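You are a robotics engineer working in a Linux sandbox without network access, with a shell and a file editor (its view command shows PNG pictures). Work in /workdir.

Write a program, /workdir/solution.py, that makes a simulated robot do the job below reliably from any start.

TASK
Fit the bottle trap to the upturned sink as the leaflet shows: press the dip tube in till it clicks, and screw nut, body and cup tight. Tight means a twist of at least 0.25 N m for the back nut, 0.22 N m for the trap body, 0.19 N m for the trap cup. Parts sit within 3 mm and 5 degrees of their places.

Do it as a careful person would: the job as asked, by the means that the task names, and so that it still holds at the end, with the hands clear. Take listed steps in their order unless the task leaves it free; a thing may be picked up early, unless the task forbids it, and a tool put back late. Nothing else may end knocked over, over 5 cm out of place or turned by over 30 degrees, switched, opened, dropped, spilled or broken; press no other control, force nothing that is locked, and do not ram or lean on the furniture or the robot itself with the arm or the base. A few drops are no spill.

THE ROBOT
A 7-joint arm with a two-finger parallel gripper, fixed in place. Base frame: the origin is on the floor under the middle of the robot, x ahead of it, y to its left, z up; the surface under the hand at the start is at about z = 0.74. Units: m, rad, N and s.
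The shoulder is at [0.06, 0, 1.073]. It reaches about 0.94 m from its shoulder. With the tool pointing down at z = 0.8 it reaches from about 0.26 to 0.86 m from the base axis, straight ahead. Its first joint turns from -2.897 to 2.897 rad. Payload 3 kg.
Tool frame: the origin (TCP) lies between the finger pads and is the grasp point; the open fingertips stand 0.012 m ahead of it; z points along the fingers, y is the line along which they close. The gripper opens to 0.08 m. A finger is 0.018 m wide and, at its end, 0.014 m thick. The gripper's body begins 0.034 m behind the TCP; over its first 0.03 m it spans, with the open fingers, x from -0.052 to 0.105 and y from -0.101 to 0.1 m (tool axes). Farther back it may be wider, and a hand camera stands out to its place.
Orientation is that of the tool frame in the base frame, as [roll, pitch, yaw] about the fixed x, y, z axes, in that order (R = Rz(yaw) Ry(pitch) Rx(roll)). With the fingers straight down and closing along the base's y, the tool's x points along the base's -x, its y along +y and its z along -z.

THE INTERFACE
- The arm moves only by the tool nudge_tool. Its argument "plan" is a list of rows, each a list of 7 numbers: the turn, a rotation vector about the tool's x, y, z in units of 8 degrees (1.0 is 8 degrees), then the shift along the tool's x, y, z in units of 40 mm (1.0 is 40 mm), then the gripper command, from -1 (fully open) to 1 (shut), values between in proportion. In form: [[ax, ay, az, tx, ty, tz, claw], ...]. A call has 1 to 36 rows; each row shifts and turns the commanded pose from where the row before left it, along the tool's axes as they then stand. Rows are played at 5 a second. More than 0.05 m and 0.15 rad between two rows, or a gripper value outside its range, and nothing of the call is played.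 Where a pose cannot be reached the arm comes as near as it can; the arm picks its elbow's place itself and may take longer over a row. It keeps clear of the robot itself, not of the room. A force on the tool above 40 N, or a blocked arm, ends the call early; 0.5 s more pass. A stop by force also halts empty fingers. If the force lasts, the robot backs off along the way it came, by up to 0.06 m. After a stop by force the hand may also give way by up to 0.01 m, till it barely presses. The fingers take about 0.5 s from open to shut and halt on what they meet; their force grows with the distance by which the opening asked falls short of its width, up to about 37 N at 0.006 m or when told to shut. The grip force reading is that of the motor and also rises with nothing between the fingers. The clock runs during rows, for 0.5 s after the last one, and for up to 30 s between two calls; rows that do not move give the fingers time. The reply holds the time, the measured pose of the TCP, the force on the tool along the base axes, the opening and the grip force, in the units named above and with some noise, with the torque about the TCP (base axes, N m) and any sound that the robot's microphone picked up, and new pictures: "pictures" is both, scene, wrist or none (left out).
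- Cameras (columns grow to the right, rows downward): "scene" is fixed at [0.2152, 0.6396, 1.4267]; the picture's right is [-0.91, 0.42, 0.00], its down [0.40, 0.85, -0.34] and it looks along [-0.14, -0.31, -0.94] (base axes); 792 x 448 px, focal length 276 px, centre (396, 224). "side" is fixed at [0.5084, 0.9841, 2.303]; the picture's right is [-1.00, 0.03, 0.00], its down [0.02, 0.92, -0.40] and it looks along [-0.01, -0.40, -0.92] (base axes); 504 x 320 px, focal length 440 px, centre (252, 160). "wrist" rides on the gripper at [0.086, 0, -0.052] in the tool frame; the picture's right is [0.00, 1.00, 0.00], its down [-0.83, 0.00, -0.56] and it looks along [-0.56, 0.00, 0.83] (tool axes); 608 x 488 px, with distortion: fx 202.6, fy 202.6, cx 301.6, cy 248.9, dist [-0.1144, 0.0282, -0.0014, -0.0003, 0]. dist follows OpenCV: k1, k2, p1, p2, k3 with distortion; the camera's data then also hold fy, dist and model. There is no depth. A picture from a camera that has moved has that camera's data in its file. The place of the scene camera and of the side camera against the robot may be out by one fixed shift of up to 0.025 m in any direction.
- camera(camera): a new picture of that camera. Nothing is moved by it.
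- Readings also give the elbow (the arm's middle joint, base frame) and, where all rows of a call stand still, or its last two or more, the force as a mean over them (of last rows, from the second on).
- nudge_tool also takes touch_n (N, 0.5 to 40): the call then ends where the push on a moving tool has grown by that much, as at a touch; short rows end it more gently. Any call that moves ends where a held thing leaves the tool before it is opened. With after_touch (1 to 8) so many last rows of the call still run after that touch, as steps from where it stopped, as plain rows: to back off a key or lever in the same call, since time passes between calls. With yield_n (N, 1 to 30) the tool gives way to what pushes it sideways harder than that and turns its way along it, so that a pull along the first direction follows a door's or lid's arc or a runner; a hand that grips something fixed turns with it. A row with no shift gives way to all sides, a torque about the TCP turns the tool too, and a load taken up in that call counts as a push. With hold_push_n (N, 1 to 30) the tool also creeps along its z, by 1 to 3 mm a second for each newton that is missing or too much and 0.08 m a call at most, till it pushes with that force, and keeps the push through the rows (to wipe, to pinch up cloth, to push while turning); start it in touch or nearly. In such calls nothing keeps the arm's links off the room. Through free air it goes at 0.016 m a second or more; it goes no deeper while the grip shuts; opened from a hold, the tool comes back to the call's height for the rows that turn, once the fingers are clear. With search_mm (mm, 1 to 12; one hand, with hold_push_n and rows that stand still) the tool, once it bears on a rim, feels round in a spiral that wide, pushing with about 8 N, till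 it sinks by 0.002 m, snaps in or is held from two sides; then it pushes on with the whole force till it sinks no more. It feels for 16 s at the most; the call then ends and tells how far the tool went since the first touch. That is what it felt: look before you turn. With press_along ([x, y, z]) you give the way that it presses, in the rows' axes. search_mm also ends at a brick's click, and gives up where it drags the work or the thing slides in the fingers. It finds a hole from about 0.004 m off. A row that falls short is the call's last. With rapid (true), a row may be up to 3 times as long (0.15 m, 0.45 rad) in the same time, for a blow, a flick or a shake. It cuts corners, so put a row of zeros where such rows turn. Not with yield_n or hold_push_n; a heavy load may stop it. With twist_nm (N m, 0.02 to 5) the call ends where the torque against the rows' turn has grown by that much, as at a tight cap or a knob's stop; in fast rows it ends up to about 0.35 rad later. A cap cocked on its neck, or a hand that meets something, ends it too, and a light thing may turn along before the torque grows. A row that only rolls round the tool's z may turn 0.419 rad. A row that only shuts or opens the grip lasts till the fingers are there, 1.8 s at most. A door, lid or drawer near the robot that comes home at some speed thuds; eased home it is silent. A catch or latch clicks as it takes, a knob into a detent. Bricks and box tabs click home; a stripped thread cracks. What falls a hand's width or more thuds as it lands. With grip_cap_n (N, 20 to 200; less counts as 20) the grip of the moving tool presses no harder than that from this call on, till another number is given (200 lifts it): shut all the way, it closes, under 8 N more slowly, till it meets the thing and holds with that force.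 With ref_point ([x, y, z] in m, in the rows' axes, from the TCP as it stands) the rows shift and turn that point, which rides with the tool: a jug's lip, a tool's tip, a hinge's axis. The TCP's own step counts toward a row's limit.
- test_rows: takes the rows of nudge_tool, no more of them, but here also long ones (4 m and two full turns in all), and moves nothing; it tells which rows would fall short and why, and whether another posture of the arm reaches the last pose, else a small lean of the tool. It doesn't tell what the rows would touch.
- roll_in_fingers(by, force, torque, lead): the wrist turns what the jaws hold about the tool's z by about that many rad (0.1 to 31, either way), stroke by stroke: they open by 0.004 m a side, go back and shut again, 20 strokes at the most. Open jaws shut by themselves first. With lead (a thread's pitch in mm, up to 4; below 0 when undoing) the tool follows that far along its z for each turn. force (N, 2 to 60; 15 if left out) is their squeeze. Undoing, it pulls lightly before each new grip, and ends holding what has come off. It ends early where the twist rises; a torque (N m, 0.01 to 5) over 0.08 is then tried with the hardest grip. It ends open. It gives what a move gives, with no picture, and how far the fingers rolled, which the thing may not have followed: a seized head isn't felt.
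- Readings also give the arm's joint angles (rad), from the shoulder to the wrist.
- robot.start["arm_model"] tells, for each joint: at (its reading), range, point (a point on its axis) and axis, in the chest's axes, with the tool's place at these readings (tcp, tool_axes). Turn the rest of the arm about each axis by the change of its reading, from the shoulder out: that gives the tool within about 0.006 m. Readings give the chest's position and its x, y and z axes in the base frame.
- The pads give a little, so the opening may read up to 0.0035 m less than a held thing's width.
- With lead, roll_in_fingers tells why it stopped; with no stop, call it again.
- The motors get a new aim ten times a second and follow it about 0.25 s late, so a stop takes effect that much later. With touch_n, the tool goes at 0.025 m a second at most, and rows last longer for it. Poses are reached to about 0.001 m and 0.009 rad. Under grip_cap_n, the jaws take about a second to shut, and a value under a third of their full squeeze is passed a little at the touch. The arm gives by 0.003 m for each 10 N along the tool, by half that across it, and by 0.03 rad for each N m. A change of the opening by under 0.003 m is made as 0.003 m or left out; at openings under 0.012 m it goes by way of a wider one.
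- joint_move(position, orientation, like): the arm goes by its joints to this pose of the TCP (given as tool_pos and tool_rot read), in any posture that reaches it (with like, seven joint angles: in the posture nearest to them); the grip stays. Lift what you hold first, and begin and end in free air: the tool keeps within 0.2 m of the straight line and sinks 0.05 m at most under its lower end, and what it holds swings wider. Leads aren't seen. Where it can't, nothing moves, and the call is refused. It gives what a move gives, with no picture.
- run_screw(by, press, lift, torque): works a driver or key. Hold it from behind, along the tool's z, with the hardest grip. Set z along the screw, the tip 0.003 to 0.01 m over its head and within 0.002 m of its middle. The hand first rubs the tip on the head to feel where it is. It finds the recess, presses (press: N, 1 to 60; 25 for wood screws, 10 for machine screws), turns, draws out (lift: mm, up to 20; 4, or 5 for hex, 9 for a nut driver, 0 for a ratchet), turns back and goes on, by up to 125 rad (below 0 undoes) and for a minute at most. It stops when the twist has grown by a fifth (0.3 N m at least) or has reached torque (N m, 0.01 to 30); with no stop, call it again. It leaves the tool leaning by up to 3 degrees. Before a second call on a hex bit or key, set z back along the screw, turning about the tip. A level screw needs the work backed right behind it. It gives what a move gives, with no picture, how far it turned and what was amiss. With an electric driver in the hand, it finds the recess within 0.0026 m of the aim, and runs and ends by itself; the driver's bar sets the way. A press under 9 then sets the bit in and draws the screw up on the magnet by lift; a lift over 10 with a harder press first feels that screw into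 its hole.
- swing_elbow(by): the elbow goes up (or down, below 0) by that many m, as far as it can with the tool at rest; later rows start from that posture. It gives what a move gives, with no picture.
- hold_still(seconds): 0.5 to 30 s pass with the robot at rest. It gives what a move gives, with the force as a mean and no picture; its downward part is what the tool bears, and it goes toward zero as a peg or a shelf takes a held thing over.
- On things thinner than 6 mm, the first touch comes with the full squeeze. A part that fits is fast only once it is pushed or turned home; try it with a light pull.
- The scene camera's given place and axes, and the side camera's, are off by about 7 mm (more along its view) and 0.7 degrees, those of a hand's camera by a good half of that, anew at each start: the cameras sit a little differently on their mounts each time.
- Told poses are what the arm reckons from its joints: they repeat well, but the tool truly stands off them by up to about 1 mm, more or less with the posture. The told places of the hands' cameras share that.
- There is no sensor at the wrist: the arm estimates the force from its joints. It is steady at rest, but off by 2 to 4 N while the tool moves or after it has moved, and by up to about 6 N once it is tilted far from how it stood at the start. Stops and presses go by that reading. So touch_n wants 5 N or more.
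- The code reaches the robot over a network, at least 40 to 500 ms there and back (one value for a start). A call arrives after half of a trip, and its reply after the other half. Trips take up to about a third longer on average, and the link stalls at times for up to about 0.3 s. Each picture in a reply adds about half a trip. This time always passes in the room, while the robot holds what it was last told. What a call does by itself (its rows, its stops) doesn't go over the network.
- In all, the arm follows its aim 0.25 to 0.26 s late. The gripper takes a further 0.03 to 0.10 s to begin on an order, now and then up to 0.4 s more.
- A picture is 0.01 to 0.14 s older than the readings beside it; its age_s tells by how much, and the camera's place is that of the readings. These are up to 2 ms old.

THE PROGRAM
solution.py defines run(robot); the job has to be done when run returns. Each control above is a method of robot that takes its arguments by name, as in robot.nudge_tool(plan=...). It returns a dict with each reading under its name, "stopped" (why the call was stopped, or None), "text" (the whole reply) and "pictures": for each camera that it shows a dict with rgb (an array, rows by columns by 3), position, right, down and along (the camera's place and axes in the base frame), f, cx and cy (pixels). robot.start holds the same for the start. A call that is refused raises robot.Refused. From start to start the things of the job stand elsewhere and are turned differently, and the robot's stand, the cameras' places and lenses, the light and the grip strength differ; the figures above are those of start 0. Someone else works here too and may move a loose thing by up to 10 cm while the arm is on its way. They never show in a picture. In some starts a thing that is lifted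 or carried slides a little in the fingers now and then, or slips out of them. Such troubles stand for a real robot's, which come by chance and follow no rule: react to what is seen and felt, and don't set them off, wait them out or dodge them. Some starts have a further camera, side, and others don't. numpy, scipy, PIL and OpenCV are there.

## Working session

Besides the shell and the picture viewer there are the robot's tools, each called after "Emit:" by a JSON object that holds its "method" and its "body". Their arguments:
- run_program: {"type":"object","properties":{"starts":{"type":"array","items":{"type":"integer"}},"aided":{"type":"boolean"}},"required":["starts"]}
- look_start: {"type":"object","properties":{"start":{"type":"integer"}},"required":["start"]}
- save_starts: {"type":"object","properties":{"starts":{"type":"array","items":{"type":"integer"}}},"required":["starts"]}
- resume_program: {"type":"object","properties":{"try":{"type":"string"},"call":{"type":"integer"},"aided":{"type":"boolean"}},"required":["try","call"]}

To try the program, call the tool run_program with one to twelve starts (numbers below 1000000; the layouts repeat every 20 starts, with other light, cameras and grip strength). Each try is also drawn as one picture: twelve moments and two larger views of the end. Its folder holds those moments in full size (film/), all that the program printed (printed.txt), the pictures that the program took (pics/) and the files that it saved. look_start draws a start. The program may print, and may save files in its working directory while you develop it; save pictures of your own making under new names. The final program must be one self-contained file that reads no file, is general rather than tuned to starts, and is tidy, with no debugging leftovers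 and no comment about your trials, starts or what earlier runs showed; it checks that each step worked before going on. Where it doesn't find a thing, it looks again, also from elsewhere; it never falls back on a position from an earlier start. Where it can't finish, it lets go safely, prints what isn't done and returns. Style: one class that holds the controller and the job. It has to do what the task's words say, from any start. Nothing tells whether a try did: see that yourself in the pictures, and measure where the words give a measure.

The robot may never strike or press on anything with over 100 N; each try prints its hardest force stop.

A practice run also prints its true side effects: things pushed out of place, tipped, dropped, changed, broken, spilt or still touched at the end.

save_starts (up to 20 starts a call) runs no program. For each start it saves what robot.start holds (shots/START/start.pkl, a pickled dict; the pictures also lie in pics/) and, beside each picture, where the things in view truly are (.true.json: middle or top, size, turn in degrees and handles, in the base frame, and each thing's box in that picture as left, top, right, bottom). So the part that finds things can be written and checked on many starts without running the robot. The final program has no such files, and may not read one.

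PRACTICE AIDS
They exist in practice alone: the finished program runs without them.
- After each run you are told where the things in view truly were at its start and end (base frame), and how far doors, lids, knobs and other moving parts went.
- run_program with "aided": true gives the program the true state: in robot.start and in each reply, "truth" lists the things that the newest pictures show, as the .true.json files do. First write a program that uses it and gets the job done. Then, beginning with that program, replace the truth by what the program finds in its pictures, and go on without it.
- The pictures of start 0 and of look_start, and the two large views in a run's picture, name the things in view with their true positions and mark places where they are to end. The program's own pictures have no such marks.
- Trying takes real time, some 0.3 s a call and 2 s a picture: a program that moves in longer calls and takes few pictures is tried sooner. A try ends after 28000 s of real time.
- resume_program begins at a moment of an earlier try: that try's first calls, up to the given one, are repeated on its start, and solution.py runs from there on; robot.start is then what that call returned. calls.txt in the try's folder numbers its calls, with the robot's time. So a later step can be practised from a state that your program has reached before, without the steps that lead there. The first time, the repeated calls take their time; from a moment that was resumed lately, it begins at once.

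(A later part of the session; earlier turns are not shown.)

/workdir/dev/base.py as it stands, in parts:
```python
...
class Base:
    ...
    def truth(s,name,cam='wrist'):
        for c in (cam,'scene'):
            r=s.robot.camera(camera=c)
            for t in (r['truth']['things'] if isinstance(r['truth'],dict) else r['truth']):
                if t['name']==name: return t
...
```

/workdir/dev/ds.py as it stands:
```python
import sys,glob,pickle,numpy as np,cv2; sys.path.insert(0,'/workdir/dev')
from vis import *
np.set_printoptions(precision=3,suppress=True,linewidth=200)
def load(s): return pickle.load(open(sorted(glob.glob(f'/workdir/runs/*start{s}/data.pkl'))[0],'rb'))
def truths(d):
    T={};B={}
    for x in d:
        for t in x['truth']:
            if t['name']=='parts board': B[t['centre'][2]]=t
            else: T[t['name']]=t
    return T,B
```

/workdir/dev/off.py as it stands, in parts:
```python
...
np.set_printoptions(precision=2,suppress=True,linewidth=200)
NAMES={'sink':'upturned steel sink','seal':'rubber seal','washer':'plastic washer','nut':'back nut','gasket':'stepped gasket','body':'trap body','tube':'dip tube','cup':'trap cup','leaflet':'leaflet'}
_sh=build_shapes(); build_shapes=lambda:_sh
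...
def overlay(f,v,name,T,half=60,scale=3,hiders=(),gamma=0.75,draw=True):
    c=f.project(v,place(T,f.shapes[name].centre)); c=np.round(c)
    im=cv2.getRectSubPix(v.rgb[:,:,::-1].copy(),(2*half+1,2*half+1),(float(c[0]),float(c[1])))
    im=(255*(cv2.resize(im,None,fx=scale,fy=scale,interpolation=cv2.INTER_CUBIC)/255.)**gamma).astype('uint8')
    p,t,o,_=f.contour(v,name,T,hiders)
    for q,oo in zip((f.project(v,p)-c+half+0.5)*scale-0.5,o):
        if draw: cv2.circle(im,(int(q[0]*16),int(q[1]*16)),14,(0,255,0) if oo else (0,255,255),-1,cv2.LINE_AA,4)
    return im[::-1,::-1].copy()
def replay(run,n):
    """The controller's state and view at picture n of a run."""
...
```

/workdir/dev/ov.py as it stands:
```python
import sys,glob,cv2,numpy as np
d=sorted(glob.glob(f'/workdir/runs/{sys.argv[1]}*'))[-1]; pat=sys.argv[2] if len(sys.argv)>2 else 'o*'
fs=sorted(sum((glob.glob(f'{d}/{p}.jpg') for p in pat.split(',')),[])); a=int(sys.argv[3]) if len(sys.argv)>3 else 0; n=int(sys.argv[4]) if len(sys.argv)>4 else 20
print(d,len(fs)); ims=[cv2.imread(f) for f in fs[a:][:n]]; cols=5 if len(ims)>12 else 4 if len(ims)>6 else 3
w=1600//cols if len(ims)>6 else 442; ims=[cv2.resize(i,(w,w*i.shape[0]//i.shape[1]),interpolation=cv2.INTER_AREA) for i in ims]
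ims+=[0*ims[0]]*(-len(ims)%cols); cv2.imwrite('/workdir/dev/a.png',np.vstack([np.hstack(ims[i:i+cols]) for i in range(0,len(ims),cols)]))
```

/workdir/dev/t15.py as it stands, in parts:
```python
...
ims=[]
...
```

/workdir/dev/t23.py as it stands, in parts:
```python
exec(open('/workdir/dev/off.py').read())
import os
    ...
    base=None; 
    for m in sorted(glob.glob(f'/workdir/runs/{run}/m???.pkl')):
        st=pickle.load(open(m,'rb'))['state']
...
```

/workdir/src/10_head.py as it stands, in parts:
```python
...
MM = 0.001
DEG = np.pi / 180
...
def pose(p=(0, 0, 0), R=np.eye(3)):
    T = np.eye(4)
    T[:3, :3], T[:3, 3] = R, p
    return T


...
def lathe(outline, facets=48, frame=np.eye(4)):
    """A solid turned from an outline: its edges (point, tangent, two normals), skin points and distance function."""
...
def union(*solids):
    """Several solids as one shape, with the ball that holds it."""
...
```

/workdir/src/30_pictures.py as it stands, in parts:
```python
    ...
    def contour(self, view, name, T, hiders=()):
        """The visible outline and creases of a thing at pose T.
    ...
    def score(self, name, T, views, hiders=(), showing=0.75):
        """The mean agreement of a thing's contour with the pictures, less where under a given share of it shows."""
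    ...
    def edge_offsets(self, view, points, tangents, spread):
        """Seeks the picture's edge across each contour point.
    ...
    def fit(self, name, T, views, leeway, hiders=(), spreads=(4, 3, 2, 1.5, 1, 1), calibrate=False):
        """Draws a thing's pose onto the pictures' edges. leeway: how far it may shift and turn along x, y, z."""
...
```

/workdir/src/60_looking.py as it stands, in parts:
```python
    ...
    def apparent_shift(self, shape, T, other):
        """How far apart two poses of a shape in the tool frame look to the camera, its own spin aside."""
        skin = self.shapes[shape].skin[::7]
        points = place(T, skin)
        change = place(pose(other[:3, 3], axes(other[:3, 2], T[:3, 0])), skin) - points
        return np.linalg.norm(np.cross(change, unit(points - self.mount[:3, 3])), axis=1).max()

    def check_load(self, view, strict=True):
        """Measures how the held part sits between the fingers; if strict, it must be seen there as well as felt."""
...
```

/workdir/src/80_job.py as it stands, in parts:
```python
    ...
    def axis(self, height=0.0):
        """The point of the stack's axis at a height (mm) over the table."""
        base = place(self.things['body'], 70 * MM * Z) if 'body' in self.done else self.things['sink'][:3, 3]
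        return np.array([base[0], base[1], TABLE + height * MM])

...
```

```bash
cd /workdir; cut -c1-230 runs/039_start13/log.txt | grep -v 'joint 0' | sed -n '1,400p' | awk '/> set_on tube/{p=1} p||!/\] *\. /' | head -230
```

```text
[287 568s]  > install tube
[287 568s]    > fetch tube
[287 568s]      > locate tube
[287 568s]        > confirm_loose tube [611.6  50.5 765.1]
[291 574s]          < match tube = [0.661,[561.5  51.1 764.8]]  (0s)
[291 574s]        < confirm_loose = True tube at [610.2  45.8 764.9] tilt 90.0 err [ 0.2 -0.2  0.9] true tilt 90 (5s)
[291 574s]      < locate = None  (5s)
[291 574s]      < plan_grasp tube = plan(cost 0.8 slant 63 h 91 op 42 skew 0)  (0s)
[291 574s]      < plan_grasp tube = plan(cost 1.3 slant 63 h 91 op 42 skew 0)  (0s)
[291 574s]      > pick tube plan(cost 0.8 slant 63 h 91 op 42 skew 0)
[300 588s]        < check_load view = None tube at [610.8  46.  804.3] tilt 90.0 err [ 1.8 -0.   0.3] true tilt 90 load [79.  -0.2 46. ] axis [-89.1   0.5 -45.4] (0s)
[300 588s]      < pick = None  (10s)
[300 588s]      > measure_chamfer
[302 591s]        < check_load view = None tube at [664.9 221.3 868.7] tilt 67.8 err [ 0.9 -0.7  1.7] true tilt 68 load [79.  -0.5 46.1] axis [-89.1   0.9 -45.4] (0s)
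[302 591s]        < chamfer view = 1.038  (0s)
[302 591s]      < measure_chamfer = 1.038  (5s)
[302 591s]    < fetch = None  (20s)
[302 591s]    > set_on tube
[302 591s]      > hover tube
[303 594s]        . nudge 6  p [ 679.6  187.3 1039.1] e [-0.4  0.  -0.4] F [-0.4 -0.1 -0.4] tz -0.18 op 23.0 j7 1.37  
[305 601s]        . nudge 1 {'pictures': 'wrist'} p [ 444.7  222.2 1078.4] e [ 0.3 -0.2  0.1] F [-1.5  1.5  3.8] tz -0.12 op 23.0 j7 -2.25  
[305 601s]        < check_load view = None tube at [ 442.5  226.8 1036.1] tilt 0.5 err [ 0.5 -1.2  1.1] true tilt 0 load [79.  -0.2 46.1] axis [-89.1   0.3 -45.4] (0s)
[306 602s]        . nudge 3  p [ 443.9  222.3 1057.6] e [-0.3 -0.1  0.3] F [-0.4  2.3  4.5] tz 0.00 op 23.0 j7 -2.30  
[307 603s]        . nudge 1 {'pictures': 'wrist'} p [ 444.   222.2 1057.8] e [-0.2 -0.2  0.5] F [-0.3  2.2  4.4] tz 0.00 op 23.0 j7 -2.30  
[307 603s]        < check_load view = None tube at [ 442.   226.8 1015.5] tilt 0.2 err [ 0.  -1.2  1.5] true tilt 0 load [79.  -0.1 46.1] axis [-89.1   0.3 -45.4] (0s)
[307 603s]      < hover = arr  (15s)
[308 605s]      . nudge 3  p [ 444.   222.  1051.3] e [-0.2 -0.4 -0. ] F [-0.2  1.8  4.3] tz 0.09 op 23.0 j7 -2.32  
[309 612s]        . nudge 36 {'touch_n': 6} p [ 443.5  224.1 1014.2] e [-0.7  1.7 -1.1] F [-0.4  0.7  3.9] tz -0.02 op 23.0 j7 -2.39  
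[310 620s]        . nudge 35 {'touch_n': 6} p [443.3 223.8 980.9] e [-0.9  1.4  0. ] F [1.  1.4 4.4] tz 0.08 op 23.0 j7 -2.47 stopped in row 35: the force on the tool changed by as much as was asked; the commanded pose now lies on
[310 620s]      < lower 149.000 = 149.572  (17s)
[311 621s]      . nudge 1  p [442.7 224.4 980.8] e [-1.5  2.  -0.8] F [ 1.5 -0.2  3.8] tz 0.09 op 23.0 j7 -2.46  
[312 622s]      . nudge 1  p [442.7 224.5 980.8] e [-1.5  2.1 -0.8] F [1.3 1.8 3.3] tz 0.13 op 37.1 j7 -2.46  
[313 624s]      . nudge 5  p [454.6 195.1 998. ] e [-1.1  2.7  0.1] F [-0.4  2.1  3.5] tz -0.11 op 37.1 j7 -2.44  
[313 624s]    < set_on = None  (38s)
[313 624s]    > press tube
[313 624s]      > stand_over 257.456 0.012 0.474
[314 624s]        . nudge 1  p [454.6 195.2 997.9] e [-1.1  2.8 -0. ] F [-0.4  2.1  3.5] tz -0.10 op 12.2 j7 -2.44  
[315 626s]        . nudge 3  p [ 453.2  197.6 1057. ] e [-1.4  2.4 -0.9] F [0.  1.6 3.8] tz -0.09 op 12.2 j7 -2.32  
[317 631s]        . nudge 2  p [ 442.7  227.  1009.4] e [ 0.5 -0.1 -0.1] F [-0.5  0.9  0.4] tz -0.05 op 12.2 j7 0.05  
[318 631s]        . nudge 1 {'pictures': 'wrist'} p [ 442.3  227.3 1009.4] e [ 0.1  0.2 -0.1] F [-0.4  1.   0.3] tz -0.04 op 12.2 j7 0.05  
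[319 632s]        . nudge 1  p [ 442.3  227.3 1009.4] e [-0.   0.3 -0.1] F [-0.3  1.   0.3] tz -0.04 op 12.2 j7 0.05  
[319 632s]      < stand_over = None  (4s)
[320 636s]      . nudge 21 {'touch_n': 6} p [442.6 227.4 999.1] e [0.3 0.4 0. ] F [ 0.1 -0.3  1.5] tz -0.02 op 12.2 j7 0.05 stopped in row 14: the force on the tool changed by as much as was asked; the commanded pose now lies on t
[321 638s]      . nudge 7 {'hold_push_n': 12} p [443.4 227.7 998.8] e [1.1 0.7 0. ] F [-0.5 -0.1 13.1] tz -0.09 op 12.2 j7 0.05  
[322 640s]      . nudge 7 {'hold_push_n': 18} p [443.8 227.6 998.7] e [1.5 0.6 0. ] F [-0.9 -0.2 17.5] tz -0.08 op 12.2 j7 0.05  
[323 642s]      . nudge 7 {'hold_push_n': 23} p [442.8 227.5 997.5] e [0.5 0.5 0. ] F [-5.5 -0.4 23. ] tz -0.11 op 12.2 j7 0.05 heard: snap snap
[324 644s]      . nudge 7 {'hold_push_n': 15} p [442.7 227.6 997.6] e [0.4 0.6 0. ] F [-1.8 -1.1 13.7] tz -0.10 op 12.2 j7 0.06  
[325 646s]      . nudge 7 {'hold_push_n': 7} p [442.6 227.5 997.6] e [0.3 0.5 0. ] F [-2.7  0.3  7.9] tz -0.08 op 12.2 j7 0.06  
[326 647s]      . nudge 7 {'hold_push_n': 2} p [442.3 227.4 997.8] e [-0.   0.4  0. ] F [-0.9  0.7  1.1] tz -0.11 op 12.2 j7 0.06  
[327 649s]      . nudge 4  p [ 442.2  227.2 1027.5] e [-0.1  0.2 -0.3] F [ 0.4  0.4 -0.2] tz -0.21 op 12.2 j7 0.05  
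[327 649s]    < press = True  (34s)
[327 649s]    > inspect tube
[327 649s]      > seen_on_stack tube
[329 651s]        . nudge 1 {'pictures': 'wrist'} p [ 439.4  229.8 1066.2] e [0.2 0.1 0.3] F [-0.1 -0.4  0. ] tz -0.18 op 12.2 j7 0.90  
[331 655s]        . nudge 1 {'pictures': 'wrist'} p [ 439.1  224.4 1065.9] e [-0.1  0.  -0. ] F [-0.2  1.1  1.3] tz -0.10 op 12.2 j7 -0.76  
[331 655s]      < seen_on_stack = True tube at [441.8 226.9 935.9] tilt 1.0 err [ 0.8 -0.1 -0.1] true tilt 0 sink at [442.4 227.2 807. ] tilt 0.0 err [ 1.4  0.2 -0. ] true tilt 0 (5s)
[331 655s]    < inspect = True  (5s)
[331 655s]  < install = None  (96s)
[331 655s]  > install cup
[331 655s]    > fetch cup
[331 655s]      > locate cup
[331 655s]        > confirm_loose cup [856.4  24.3 777.2]
[333 660s]          . nudge 1 {'pictures': 'wrist'} p [849.5  20.6 911.6] e [ 0.   0.1 -0.4] F [0.2 0.8 0.8] tz 0.00 op 12.2 j7 -0.74  
[335 664s]          . nudge 1 {'pictures': 'wrist'} p [851.1  30.9 911.7] e [-0.4  0.5 -0.3] F [-0.5 -0.2  1.1] tz -0.03 op 12.2 j7 0.72  
[335 664s]          < match cup = [0.750,[856.4  24.1 751.6]]  (1s)
[335 664s]        < confirm_loose = True cup at [855.8  24.3 778.5] tilt 0.0 err [ 0.8 -0.7  0.5] true tilt 0 (6s)
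[335 664s]      < locate = None  (6s)
[335 664s]      < plan_grasp cup = plan(cost 0.2 slant 0 h 35 op 70 skew 0)  (2s)
[335 664s]      > pick cup plan(cost 0.2 slant 0 h 35 op 70 skew 0)
[336 668s]        . nudge 1  p [851.1  30.9 911.7] e [-0.4  0.5 -0.3] F [-0.5 -0.2  1. ] tz -0.02 op 70.4 j7 0.72  
[338 672s]        . nudge 2  p [856.1  23.9 823.2] e [ 0.3 -0.4  0.2] F [-0.2  0.1 -0.2] tz -0.14 op 70.4 j7 -1.31  
[339 673s]        . nudge 1 {'pictures': 'wrist'} p [855.8  23.9 822.8] e [-0.  -0.4 -0.2] F [ 0.2  0.7 -0.4] tz -0.11 op 70.4 j7 -1.31  
[340 676s]        . nudge 11 {'touch_n': 8} p [856.3  26.  790.7] e [ 0.7  0.8 -0.3] F [0.5 0.5 1.5] tz 0.00 op 70.4 j7 -1.31  
[341 678s]        . nudge 5 {'touch_n': 8} p [856.2  25.9 786.8] e [ 0.6  0.7 -0.2] F [0.2 0.7 0.8] tz -0.07 op 70.4 j7 -1.31  
[342 679s]        . nudge 1  p [856.2  25.9 786.9] e [ 0.6  0.7 -0.1] F [-0.3  0.6  1. ] tz -0.10 op 54.7 j7 -1.31  
[343 681s]        . nudge 6  p [855.8  25.8 826.8] e [ 0.2  0.6 -0.2] F [-0.2  1.2 -0.5] tz -0.18 op 54.7 j7 -1.31  
[344 682s]        . nudge 1 {'pictures': 'wrist'} p [855.9  25.8 826.7] e [ 0.3  0.6 -0.3] F [-0.3  1.2 -0.4] tz -0.17 op 54.7 j7 -1.31  
[344 682s]        < check_load view = None cup at [855.9  25.7 818.3] tilt 0.2 err [0.9 0.7 0.3] true tilt 0 load [ 0.1 -0.1 34.9] axis [  -0.    0. -100.] (0s)
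[344 682s]      < pick = None  (11s)
[344 682s]    < fetch = None  (19s)
[344 682s]    > set_on cup
[344 682s]      > hover cup
[345 685s]        . nudge 9  p [ 796.4   24.5 1067.2] e [0.5 0.5 0.5] F [0.5 1.  0.7] tz -0.15 op 54.7 j7 -1.32  
[347 689s]        . nudge 2  p [ 442.3  227.8 1021.9] e [0.2 0.5 0. ] F [-0.2  0.9  0.5] tz -0.04 op 54.7 j7 -2.23  
[348 690s]        . nudge 1 {'pictures': 'wrist'} p [ 442.3  227.7 1022. ] e [0.2 0.4 0.1] F [-0.1  0.9  0.3] tz -0.03 op 54.7 j7 -2.23  
[348 690s]        < check_load view = None cup at [ 441.3  228.1 1012.3] tilt 3.4 err [-1.7  1.1 -1.7] true tilt 0 load [ 0.6 -0.1 36.2] axis [ -6.1   0.2 -99.8] (0s)
[349 691s]        . nudge 3  p [ 443.6  226.4 1002.3] e [-0.4 -0.2  0.2] F [-0.9 -0.2  0.5] tz -0.03 op 54.7 j7 -2.28  
[350 692s]        . nudge 1 {'pictures': 'wrist'} p [ 443.6  226.4 1002.4] e [-0.4 -0.2  0.3] F [-0.9 -0.3  0.6] tz -0.02 op 54.7 j7 -2.28  
[350 692s]        < check_load view = None cup at [442.1 227.  992.8] tilt 0.1 err [-1.9  1.  -1.2] true tilt 3 load [ 0.6 -0.1 36.2] axis [ -6.1   0.2 -99.8] (0s)
[350 692s]      < hover = arr  (10s)
[351 694s]      . nudge 3  p [443.8 226.4 995.8] e [ 0.3 -0.  -0.3] F [-0.2  0.8  0.3] tz 0.04 op 54.7 j7 -2.29  
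[352 696s]        . nudge 11 {'touch_n': 6} p [444.  226.6 990.3] e [0.5 0.2 0. ] F [-0.7  0.3  0.4] tz -0.05 op 54.7 j7 -2.29 stopped in row 10: the force on the tool changed by as much as was asked; the commanded pose now lies o
[352 696s]      < lower 209.500 = 214.159  (3s)
[353 697s]      . nudge 1  p [444.  226.7 991.3] e [0.5 0.3 0.3] F [0.6 0.4 0.5] tz -0.13 op 54.7 j7 -2.29  
[354 698s]      . nudge 1  p [444.  226.7 991.4] e [0.5 0.3 0.4] F [0.1 0.4 1. ] tz -0.13 op 64.6 j7 -2.29  
[355 699s]      . nudge 5  p [ 445.5  225.4 1027.3] e [-0.1 -0.3  0.4] F [-0.5  0.3  0.3] tz -0.16 op 64.6 j7 -2.29  
[355 699s]    < set_on = None  (18s)
[355 699s]    > screw cup
[355 699s]      > regrip cup
[355 699s]        > stand_over 278.159 0.072 3.075
[356 700s]          . nudge 1  p [ 445.6  225.4 1027.2] e [-0.  -0.3  0.3] F [-0.4  0.4  0.3] tz -0.14 op 71.7 j7 -2.29  
[357 701s]          . nudge 2  p [ 445.6  225.4 1057.9] e [-0.   0.   0.7] F [0.1 0.4 0.8] tz -0.18 op 71.7 j7 -2.28  
[359 703s]          . nudge 2  p [ 441.3  227.2 1029.7] e [-0.7  0.1 -0.5] F [-0.6  0.9  0.2] tz 0.02 op 71.7 j7 -2.53  
[360 704s]          . nudge 1 {'pictures': 'wrist'} p [ 441.4  227.3 1030.1] e [-0.6  0.2 -0.1] F [-0.6  0.9  0.2] tz 0.03 op 71.7 j7 -2.53  
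[361 705s]          . nudge 1  p [ 438.9  227.1 1029.7] e [-0.1  0.3 -0.5] F [-0.8  0.1  0.3] tz -0.06 op 71.7 j7 -2.53  
[361 705s]        < stand_over = None  (3s)
[362 705s]        . nudge 1  p [ 438.6  227.4 1029.8] e [-0.4  0.6 -0.4] F [ 0.2  1.  -0.7] tz -0.03 op 71.7 j7 -2.60  
[363 709s]        . nudge 14 {'touch_n': 8} p [439.  227.1 989.4] e [-0.   0.3 -0.8] F [0.2 0.6 0.1] tz 0.09 op 71.7 j7 -2.60  
[364 710s]        . nudge 1  p [438.9 227.2 989.7] e [-0.1  0.4 -0.5] F [0.3 0.6 0.2] tz 0.05 op 53.8 j7 -2.60  
[364 710s]      < regrip = None  (8s)
[365 711s]      . nudge 35 {'hold_push_n': 14, 'twist_nm': 0.38} p [439.8 227.6 987.3] e [0. 0. 0.] F [4.9 0.6 1. ] tz 0.04 op 53.1 j7 -2.60 stopped in row 3: the force on the tool passed its limit at 40 N (the readings are from a
[365 711s]    < screw = RAISED RuntimeError('stopped in row 3: the force on the tool passed its limit at 40 N (the readings are from after the stop); the commanded pose is now the measured one')  (10s)
[365 711s]    > let_go
[366 713s]      . nudge 1  p [440.3 227.8 987. ] e [ 0.5  0.2 -0.3] F [0.1 0.5 0.1] tz -0.05 op 67.2 j7 -2.60  
[367 714s]      . nudge 5  p [ 439.2  227.6 1029.7] e [-0.6  0.   2.4] F [0.9 0.2 0.1] tz -0.21 op 67.2 j7 -2.60  
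[367 714s]    < let_go = None  (3s)
[367 714s]    > inspect cup
[367 714s]      > seen_on_stack cup
[368 715s]        . nudge 2  p [ 438.9  227.  1061.5] e [-0.3 -0.6  1.8] F [-1.1  1.1 -0.3] tz -0.10 op 67.2 j7 -2.60  
[370 719s]        . nudge 1 {'pictures': 'wrist'} p [ 435.9  224.  1104.6] e [ 0.  -0.1  0.2] F [-0.4  0.4  1.3] tz -0.16 op 67.2 j7 -0.76  
[372 723s]        . nudge 1 {'pictures': 'wrist'} p [ 435.8  229.9 1104.3] e [-0.   0.4 -0.1] F [ 0.7  0.4 -0.3] tz -0.09 op 67.2 j7 0.88  
[372 723s]      < seen_on_stack = True cup at [440.  227.8 978.1] tilt 0.0 err [ 1.  -0.2  0.1] true tilt 0 sink at [440.5 227.8 807. ] tilt 0.0 err [ 1.5 -0.2 -0. ] true tilt 0 (6s)
[372 723s]    < inspect = False  (6s)
[372 723s]    > screw cup
[372 723s]      > regrip cup
[372 723s]        > stand_over 274.562 0.072 3.078
[373 724s]          . nudge 1  p [ 435.8  229.9 1104.3] e [-0.   0.4 -0.1] F [ 0.6  0.4 -0.2] tz -0.10 op 72.3 j7 0.88  
[375 731s]          . nudge 2  p [ 439.9  228.  1026.6] e [-0.5  0.1  0. ] F [-0.9  0.5  0.9] tz 0.07 op 72.3 j7 -2.52  
[376 732s]          . nudge 1 {'pictures': 'wrist'} p [ 439.9  228.  1026.8] e [-0.5  0.1  0.2] F [-0.9  0.5  0.6] tz 0.06 op 72.3 j7 -2.52  
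[377 733s]          . nudge 1  p [ 439.7  227.  1027.1] e [ 0.1 -0.   0.5] F [-0.9  1.1  0.3] tz 0.02 op 72.3 j7 -2.52  
[377 733s]        < stand_over = None  (5s)
[378 733s]        . nudge 1  p [ 439.8  227.  1026.9] e [ 0.2 -0.   0.3] F [-1.2  1.3  0. ] tz -0.02 op 72.3 j7 -2.60  
[379 737s]        . nudge 14 {'touch_n': 8} p [439.7 227.3 985.7] e [ 0.1  0.3 -0.9] F [0.2 0.1 0.9] tz -0.06 op 72.3 j7 -2.60  
[380 738s]        . nudge 1  p [439.7 227.5 985.8] e [ 0.1  0.5 -0.8] F [1.4 3.4 0.1] tz -0.11 op 55.0 j7 -2.60  
[380 738s]      < regrip = None  (9s)
[381 749s]      . nudge 35 {'hold_push_n': 14, 'twist_nm': 0.38} p [439.6 227.9 983.8] e [0.  0.9 0. ] F [-3.9  2.  14.2] tz 0.03 op 55.0 j7 1.50  
[382 751s]      . nudge 7 {'hold_push_n': 2} p [439.6 227.8 983.8] e [0.  0.8 0. ] F [-0.4  4.1  2.9] tz 0.04 op 55.0 j7 1.50  
[382 751s]      > regrip cup
[383 752s]        . nudge 1  p [439.1 226.7 982.8] e [-0.5 -0.3 -1. ] F [0.  0.5 0.9] tz -0.05 op 72.3 j7 1.50  
[384 755s]        . nudge 11  p [439.2 227.6 982.6] e [-0.4  0.6 -1.2] F [-0.1  1.5 -0.6] tz -0.10 op 72.3 j7 -2.52  
[385 756s]        . nudge 1  p [439.3 227.5 983.7] e [-0.3  0.5 -0.9] F [-0.7  0.9 -0.4] tz -0.16 op 72.3 j7 -2.52  
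[386 757s]        . nudge 1  p [439.4 227.7 983.7] e [-0.2  0.7 -0.9] F [-0.7  1.1 -0.5] tz -0.14 op 56.0 j7 -2.52  
[386 757s]      < regrip = None  (5s)
[387 767s]      . nudge 35 {'hold_push_n': 14, 'twist_nm': 0.38} p [440.  227.3 979.7] e [0.4 0.3 0. ] F [-4.  -0.2 14.6] tz -0.06 op 55.4 j7 1.59  
[388 769s]      . nudge 7 {'hold_push_n': 2} p [439.9 227.3 979.8] e [0.3 0.3 0. ] F [0.4 1.5 0.9] tz -0.05 op 55.4 j7 1.58  
[388 769s]      > regrip cup
[389 770s]        . nudge 1  p [439.9 227.3 979.7] e [ 0.3  0.3 -0.1] F [0.4 1.4 0.6] tz -0.09 op 72.3 j7 1.58  
[390 773s]        . nudge 11  p [439.5 226.9 979.6] e [-0.1 -0.1 -0.2] F [-0.8  1.1  0.6] tz -0.05 op 72.3 j7 -2.52  
[391 773s]        . nudge 1  p [439.5 226.9 980.7] e [-0.1 -0.1  0. ] F [0.2 0.9 0.9] tz -0.10 op 72.3 j7 -2.52  
[392 775s]        . nudge 1  p [439.6 227.5 980.8] e [0.  0.5 0.1] F [0.7 3.5 0.4] tz -0.11 op 55.4 j7 -2.52  
[392 775s]      < regrip = None  (6s)
[393 782s]      . nudge 35 {'hold_push_n': 14, 'twist_nm': 0.38} p [439.6 227.8 978.3] e [0.  0.8 0. ] F [-4.3  1.4 13.8] tz 0.00 op 55.4 j7 1.59  
[394 784s]      . nudge 7 {'hold_push_n': 2} p [439.5 227.7 978.4] e [-0.1  0.7  0. ] F [-0.4  3.7  0.2] tz 0.01 op 55.4 j7 1.59  
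[394 784s]      > regrip cup
[395 785s]        . nudge 1  p [439.4 227.  977.9] e [-0.2 -0.  -0.5] F [-0.6  0.8  0. ] tz 0.01 op 72.3 j7 1.59  
[396 788s]        . nudge 11  p [439.3 227.3 977.8] e [-0.3  0.3 -0.6] F [-0.3  0.8  0.4] tz -0.08 op 72.3 j7 -2.52  
[397 789s]        . nudge 1  p [439.3 227.3 977.8] e [-0.3  0.3 -0.5] F [-0.1  1.   0.3] tz -0.04 op 72.3 j7 -2.51  
[398 790s]        . nudge 1  p [439.4 227.5 977.8] e [-0.2  0.5 -0.5] F [ 0.5  3.7 -0.2] tz -0.14 op 55.4 j7 -2.52  
[398 790s]      < regrip = None  (5s)
[399 799s]      . nudge 35 {'hold_push_n': 14, 'twist_nm': 0.38} p [439.9 227.7 975.7] e [0.3 0.7 0. ] F [-4.  -0.9 12.9] tz 0.06 op 55.4 j7 1.59  
[400 801s]      . nudge 7 {'hold_push_n': 2} p [439.8 227.6 975.8] e [0.2 0.6 0. ] F [-1.   0.5  1.2] tz 0.04 op 55.4 j7 1.60  
[400 801s]      > regrip cup
[401 802s]        . nudge 1  p [439.8 227.6 975.7] e [ 0.2  0.6 -0.1] F [-1.   0.5  0.8] tz -0.02 op 72.3 j7 1.60  
[402 804s]        . nudge 11  p [439.7 227.3 976. ] e [0.1 0.3 0.2] F [0.3 0.7 0.5] tz -0.18 op 72.3 j7 -2.54  
[403 805s]        . nudge 1  p [439.6 227.1 977.1] e [ 0.   0.1 -0.4] F [0.5 0.8 0.6] tz -0.14 op 72.3 j7 -2.53  
[404 807s]        . nudge 1  p [439.8 227.5 977.2] e [ 0.2  0.5 -0.3] F [0.8 2.3 0.4] tz -0.10 op 55.0 j7 -2.53  
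[404 807s]      < regrip = None  (6s)
[405 811s]      . nudge 35 {'hold_push_n': 14, 'twist_nm': 0.38} p [439.6 227.8 976.3] e [0. 0. 0.] F [0.3 1.3 1. ] tz -0.25 op 55.0 j7 -0.65 stopped in row 18: the torque grew by the amount asked; the commanded pose is now the me
[405 811s]      > tighten cup
[406 812s]        . nudge 4 {'hold_push_n': 16} p [439.7 227.9 976.3] e [0.1 0.1 0. ] F [-3.7 -2.2 16. ] tz 0.25 op 55.0 j7 -0.64  
[407 814s]        . nudge 4 {'hold_push_n': 16} p [439.7 227.9 976.2] e [0.1 0.1 0. ] F [-3.8 -2.7 15.7] tz 0.23 op 55.0 j7 -0.61  
[408 815s]        . nudge 4 {'hold_push_n': 16} p [439.7 227.9 976.2] e [0.1 0.1 0. ] F [-4.  -2.3 15.7] tz 0.24 op 55.0 j7 -0.59  
[409 816s]        . nudge 4 {'hold_push_n': 16} p [439.8 227.9 976.2] e [0.2 0.1 0. ] F [-4.3 -1.8 16. ] tz 0.30 op 55.0 j7 -0.56  
[410 818s]        . nudge 4 {'hold_push_n': 16} p [439.8 227.9 976.2] e [0.2 0.1 0. ] F [-4.3 -1.9 16.2] tz 0.25 op 55.0 j7 -0.54  
[411 819s]        . nudge 4 {'hold_push_n': 16} p [439.8 227.9 976.1] e [0.2 0.1 0. ] F [-4.7 -2.1 16.6] tz 0.48 op 55.0 j7 -0.52  
[412 820s]        . nudge 4 {'hold_push_n': 16} p [439.9 228.  976. ] e [0.3 0.2 0. ] F [-4.5 -1.9 16.3] tz 0.56 op 55.4 j7 -0.51  
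[413 822s]        . nudge 4 {'hold_push_n': 16} p [440.2 228.1 975.5] e [0.6 0.3 0. ] F [-4.9 -1.9 15.8] tz 0.59 op 55.4 j7 -0.49  
[414 824s]        . nudge 7 {'hold_push_n': 2} p [440.1 228.1 975.6] e [0.5 0.3 0. ] F [-1.2  0.4  2.7] tz 0.62 op 55.4 j7 -0.49  
[414 824s]      < tighten = True  (32s)
[415 825s]      . nudge 1  p [440.1 227.9 975.4] e [ 0.5  0.1 -0.2] F [-0.9  0.5 -0.1] tz -0.03 op 72.3 j7 -0.46  
[416 826s]      . nudge 6  p [ 439.8  228.  1014.9] e [ 0.2  0.2 -0.7] F [-1.3  0.9  0.4] tz -0.16 op 72.3 j7 -0.47  
[416 826s]    < screw = True  (180s)
[416 826s]    > inspect cup
[416 826s]      > seen_on_stack cup
[417 827s]        . nudge 1  p [ 440.1  228.  1044.4] e [ 0.3  0.  -0.5] F [-0.3 -0.9 -1.6] tz -0.14 op 72.3 j7 -0.48  
[419 829s]        . nudge 1 {'pictures': 'wrist'} p [ 436.4  224.2 1104.4] e [ 0.  -0.1 -0. ] F [0.  0.6 0.7] tz -0.10 op 72.3 j7 -0.76  
[421 833s]        . nudge 1 {'pictures': 'wrist'} p [ 436.   230.2 1104.7] e [-0.4  0.5  0.3] F [1.2 0.9 0. ] tz -0.11 op 72.3 j7 0.88  
[421 833s]      < seen_on_stack = True cup at [440.4 227.6 968.9] tilt 0.0 err [ 0.4 -0.4 -0.1] true tilt 0 sink at [441.2 227.6 807. ] tilt 0.0 err [ 1.2 -0.4 -0. ] true tilt 0 (6s)
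[421 833s]    < inspect = True  (6s)
[421 833s]  < install = None  (242s)
[422 835s]  . nudge 4  p [ 436.4  229.5 1164.5] e [ 0.  -0.2  0.1] F [1.  1.  1.1] tz -0.07 op 72.3 j7 0.85  
```

View /workdir/runs/039_start13/film.png

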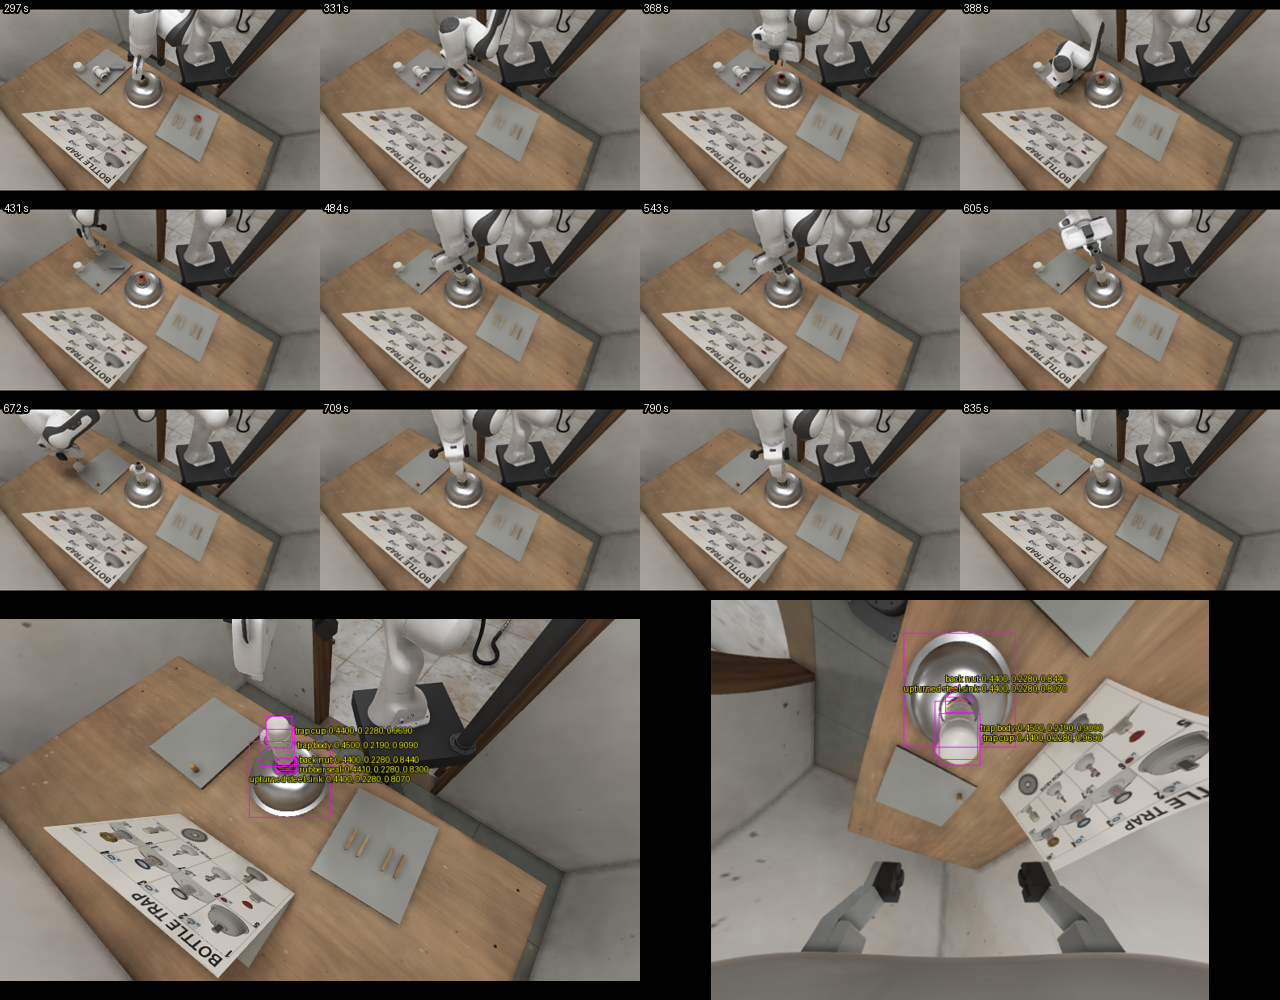

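```bash
cd /workdir; ls runs/039_start13 | grep load_cup; python dev/ov.py 039_start13 'o*load_cup*'; cat > dev/t24.py <<'EOF'
exec(open('/workdir/dev/off.py').read())
run=sys.argv[1]; base=None; ims=[]
for m in sorted(glob.glob(f'/workdir/runs/{run}/m???.pkl')):
    st=pickle.load(open(m,'rb'))['state']
    if st['held']!=sys.argv[2]: base=None; continue
    n=int(m[-7:-4]); f,v=replay(run,n); name=f.held
    if base is None: base=f.load
    hv=[SimpleNamespace(**{**vars(v),'tool':np.eye(4)})]
    steady=f.fit(name,base,hv,(1*MM,0.1*MM,0.1*MM,0.003,0.001,0.02))
    free=f.fit(name,steady,hv,(5 * MM, 0.2 * MM, 5 * MM, 0.02, 0.1, 0.05))
    shift=f.fit(name,steady,hv,(3*MM,0.2*MM,3*MM,0.003,0.001,0.02))
    f.opening=0; f.check_load(v,False)
    print(n,*['s%.2f %s %.1f a%.1f|'%(f.score(name,T,hv,showing=0.4),T[:3,3]*1000,np.arctan2(T[0,2],-T[2,2])/DEG,f.apparent_shift(name,steady,T)*1000) for T in (steady,shift,free,f.load)])
    ims.append(np.vstack([overlay(f,hv[0],name,T,half=90,scale=3) for T in (steady,f.load)]))
cv2.imwrite('/workdir/dev/a.png',np.hstack(ims[:3]))
EOF
python dev/t24.py 039_start13 cup
```

```text
o052_load_cup.jpg
o053_load_cup.jpg
o054_load_cup.jpg
/workdir/runs/039_start13 3
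76 s0.63 [ 0.1  -0.05 34.9 ] -0.0 a0.0| s0.66 [ 0.26 -0.17 35.98] 0.0 a1.1| s0.68 [-0.4  -0.11 36.26] 1.5 a2.1| s0.63 [ 0.1  -0.05 34.9 ] -0.0 a0.0|
77 s0.46 [ 0.2  -0.03 34.9 ] -0.0 a0.0| s0.55 [ 0.54 -0.11 36.24] -0.0 a1.4| s0.56 [ 0.31  0.   36.29] 0.4 a1.6| s0.63 [ 0.61 -0.11 36.17] -3.5 a2.7|
78 s0.45 [ 0.26 -0.03 34.9 ] -0.0 a0.0| s0.55 [ 0.6  -0.13 36.26] -0.0 a1.4| s0.56 [ 0.33 -0.03 36.28] 0.4 a1.6| s0.62 [ 0.56 -0.09 36.17] -3.5 a2.6|
```

View /workdir/dev/a.png

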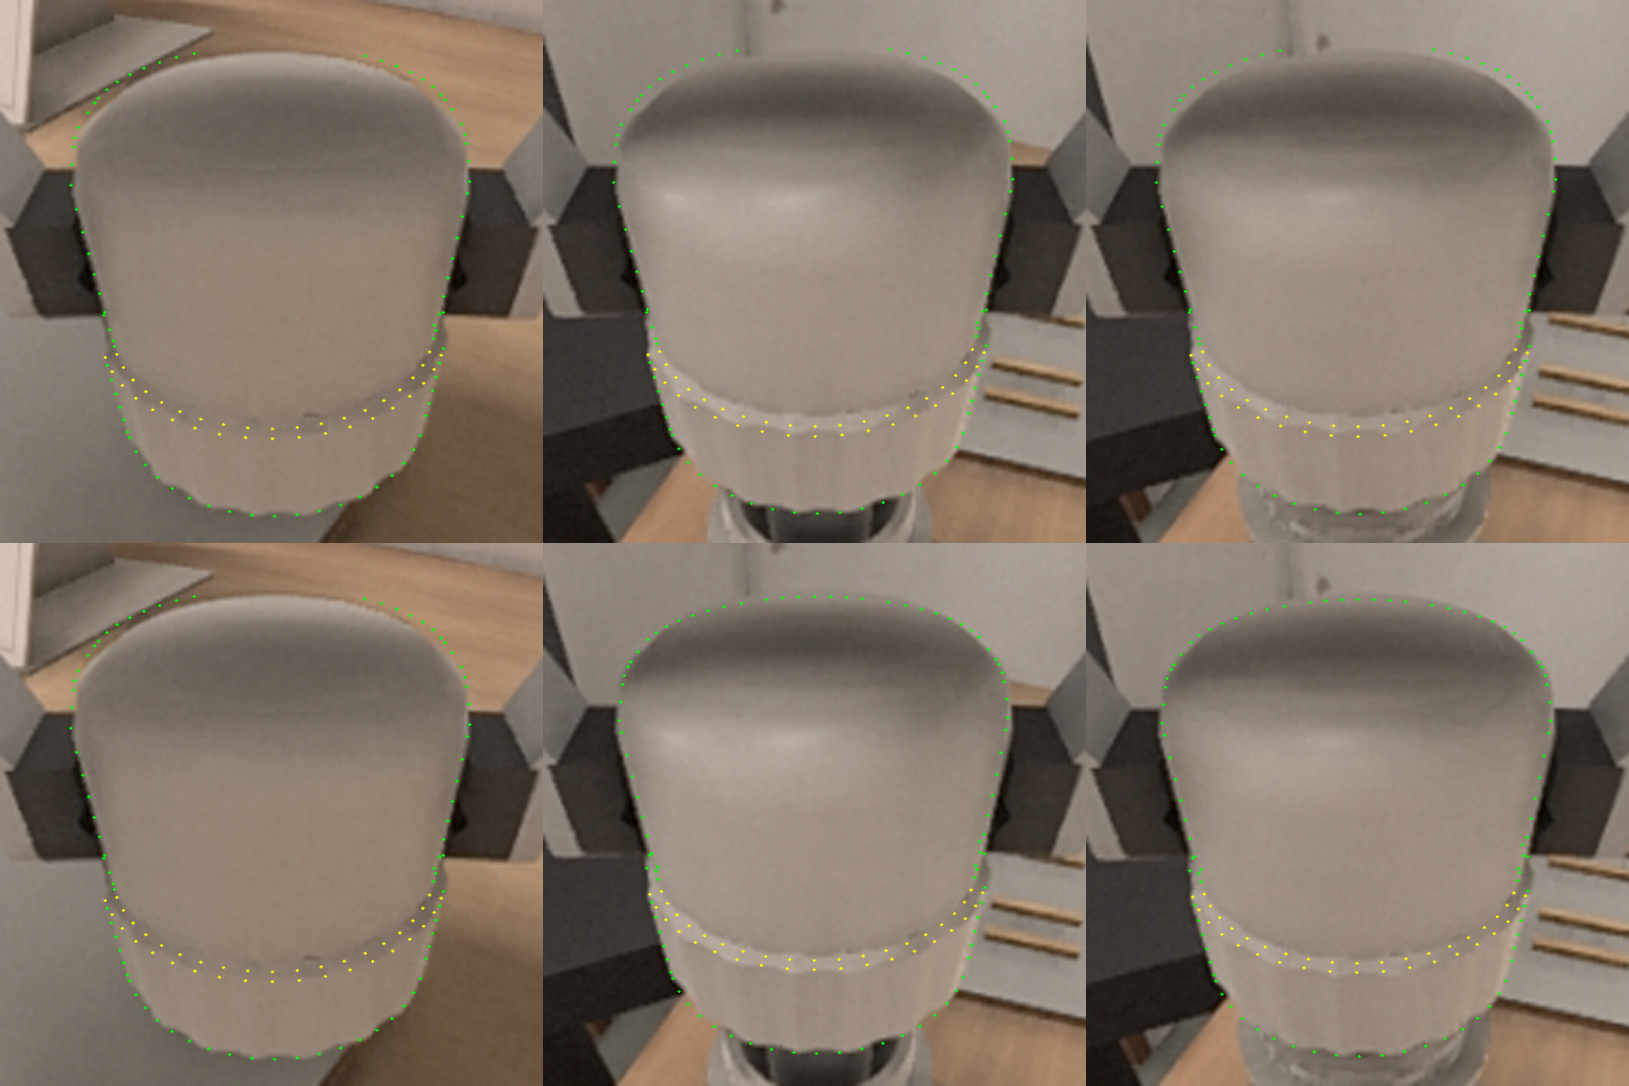

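```bash
cd /workdir; cat > dev/t25.py <<'EOF'
exec(open('/workdir/dev/off.py').read())
run='039_start13'; items=[]
for n in (76,77,78):
    f,v=replay(run,n)
    if n==76: base=f.load; print(base[:3,3],v.truth['trap cup'])
    items.append((f,SimpleNamespace(**{**vars(v),'tool':np.eye(4)}),base))
for n in (73,74,75,83,84):
    f,v=replay(run,n); T=f.things['cup']
    if n in (83,84): T=pose(f.axis(202.5))
    items.append((f,v,T))
def snug(f,name,T,v):
    p,t,o,c=f.contour(v,name,T)
    _,off,w=f.edge_offsets(v,p,t,2)
    return (w*np.exp(-0.5*(off/1.0)**2)).sum()/len(p)
def make(q):
    h1,r1,r2,h2,r3,h3,r4,h4,r5,h5=q
    return [(23,0),(r1,0),(r1,h1),(r2,h1),(r2,h2),(r3,h3),(r4,h4),(r5,h5),(0,h5),(0,48),(23,44)]
def cost(q,show=False):
    sh=union(lathe(make(q))); tot=[]; ims=[]
    for i,(f,v,T) in enumerate(items):
        f.shapes['cup']=sh
        T=f.fit('cup',T,[v],(1*MM,0.3*MM,0.2*MM,0.001,0.001,0.02),spreads=(2,1.5,1))
        tot.append(snug(f,'cup',T,v))
        if show: ims.append(overlay(f,v,'cup',T,half=90,scale=3))
    if show: print(np.array(tot)); cv2.imwrite('/workdir/dev/a.png',np.vstack([np.hstack(ims[:3]),np.hstack([ims[3],ims[5],ims[7]])]))
    return np.mean(tot)
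q=np.array([20,29,27.1,44,25.5,48.5,22,51.5,17,53.]); best=cost(q); print(best)
for step in (1,0.6,0.3):
    for rep in range(2):
        for i in range(10):
            for s in (step,-step):
                r=q.copy(); r[i]+=s*(0.4 if i in (1,2) else 1)
                if not(r[3]<r[5]<r[7]<r[9] and r[2]>r[4]>r[6]>r[8]): continue
                c=cost(r)
                if c>best+0.001: q,best=r,c; break
    print(step,best,q)
cost(q,True)
EOF
time python dev/t25.py
```

```text
[ 0.   -0.    0.03] {'name': 'trap cup', 'centre': [0.855, 0.025, 0.818], 'size': [0.058, 0.058, 0.053], 'yaw': -68.0, 'tilt': 0, 'foot_top_z': [0.792, 0.845]}
0.5770478976713725
1 0.6007126573552393 [21.  29.  27.1 44.  25.5 48.5 21.  51.5 16.  53. ]
0.6 0.6048173016389348 [21.   29.   27.34 43.4  25.5  48.5  21.   51.5  16.   53.  ]
0.3 0.6124644746495402 [21.3  29.   27.34 43.4  25.8  48.5  21.   51.5  16.   53.  ]
[0.67 0.58 0.59 0.64 0.68 0.56 0.56 0.63]
real	0m16.407s
user	0m16.486s
sys	0m0.112s
```

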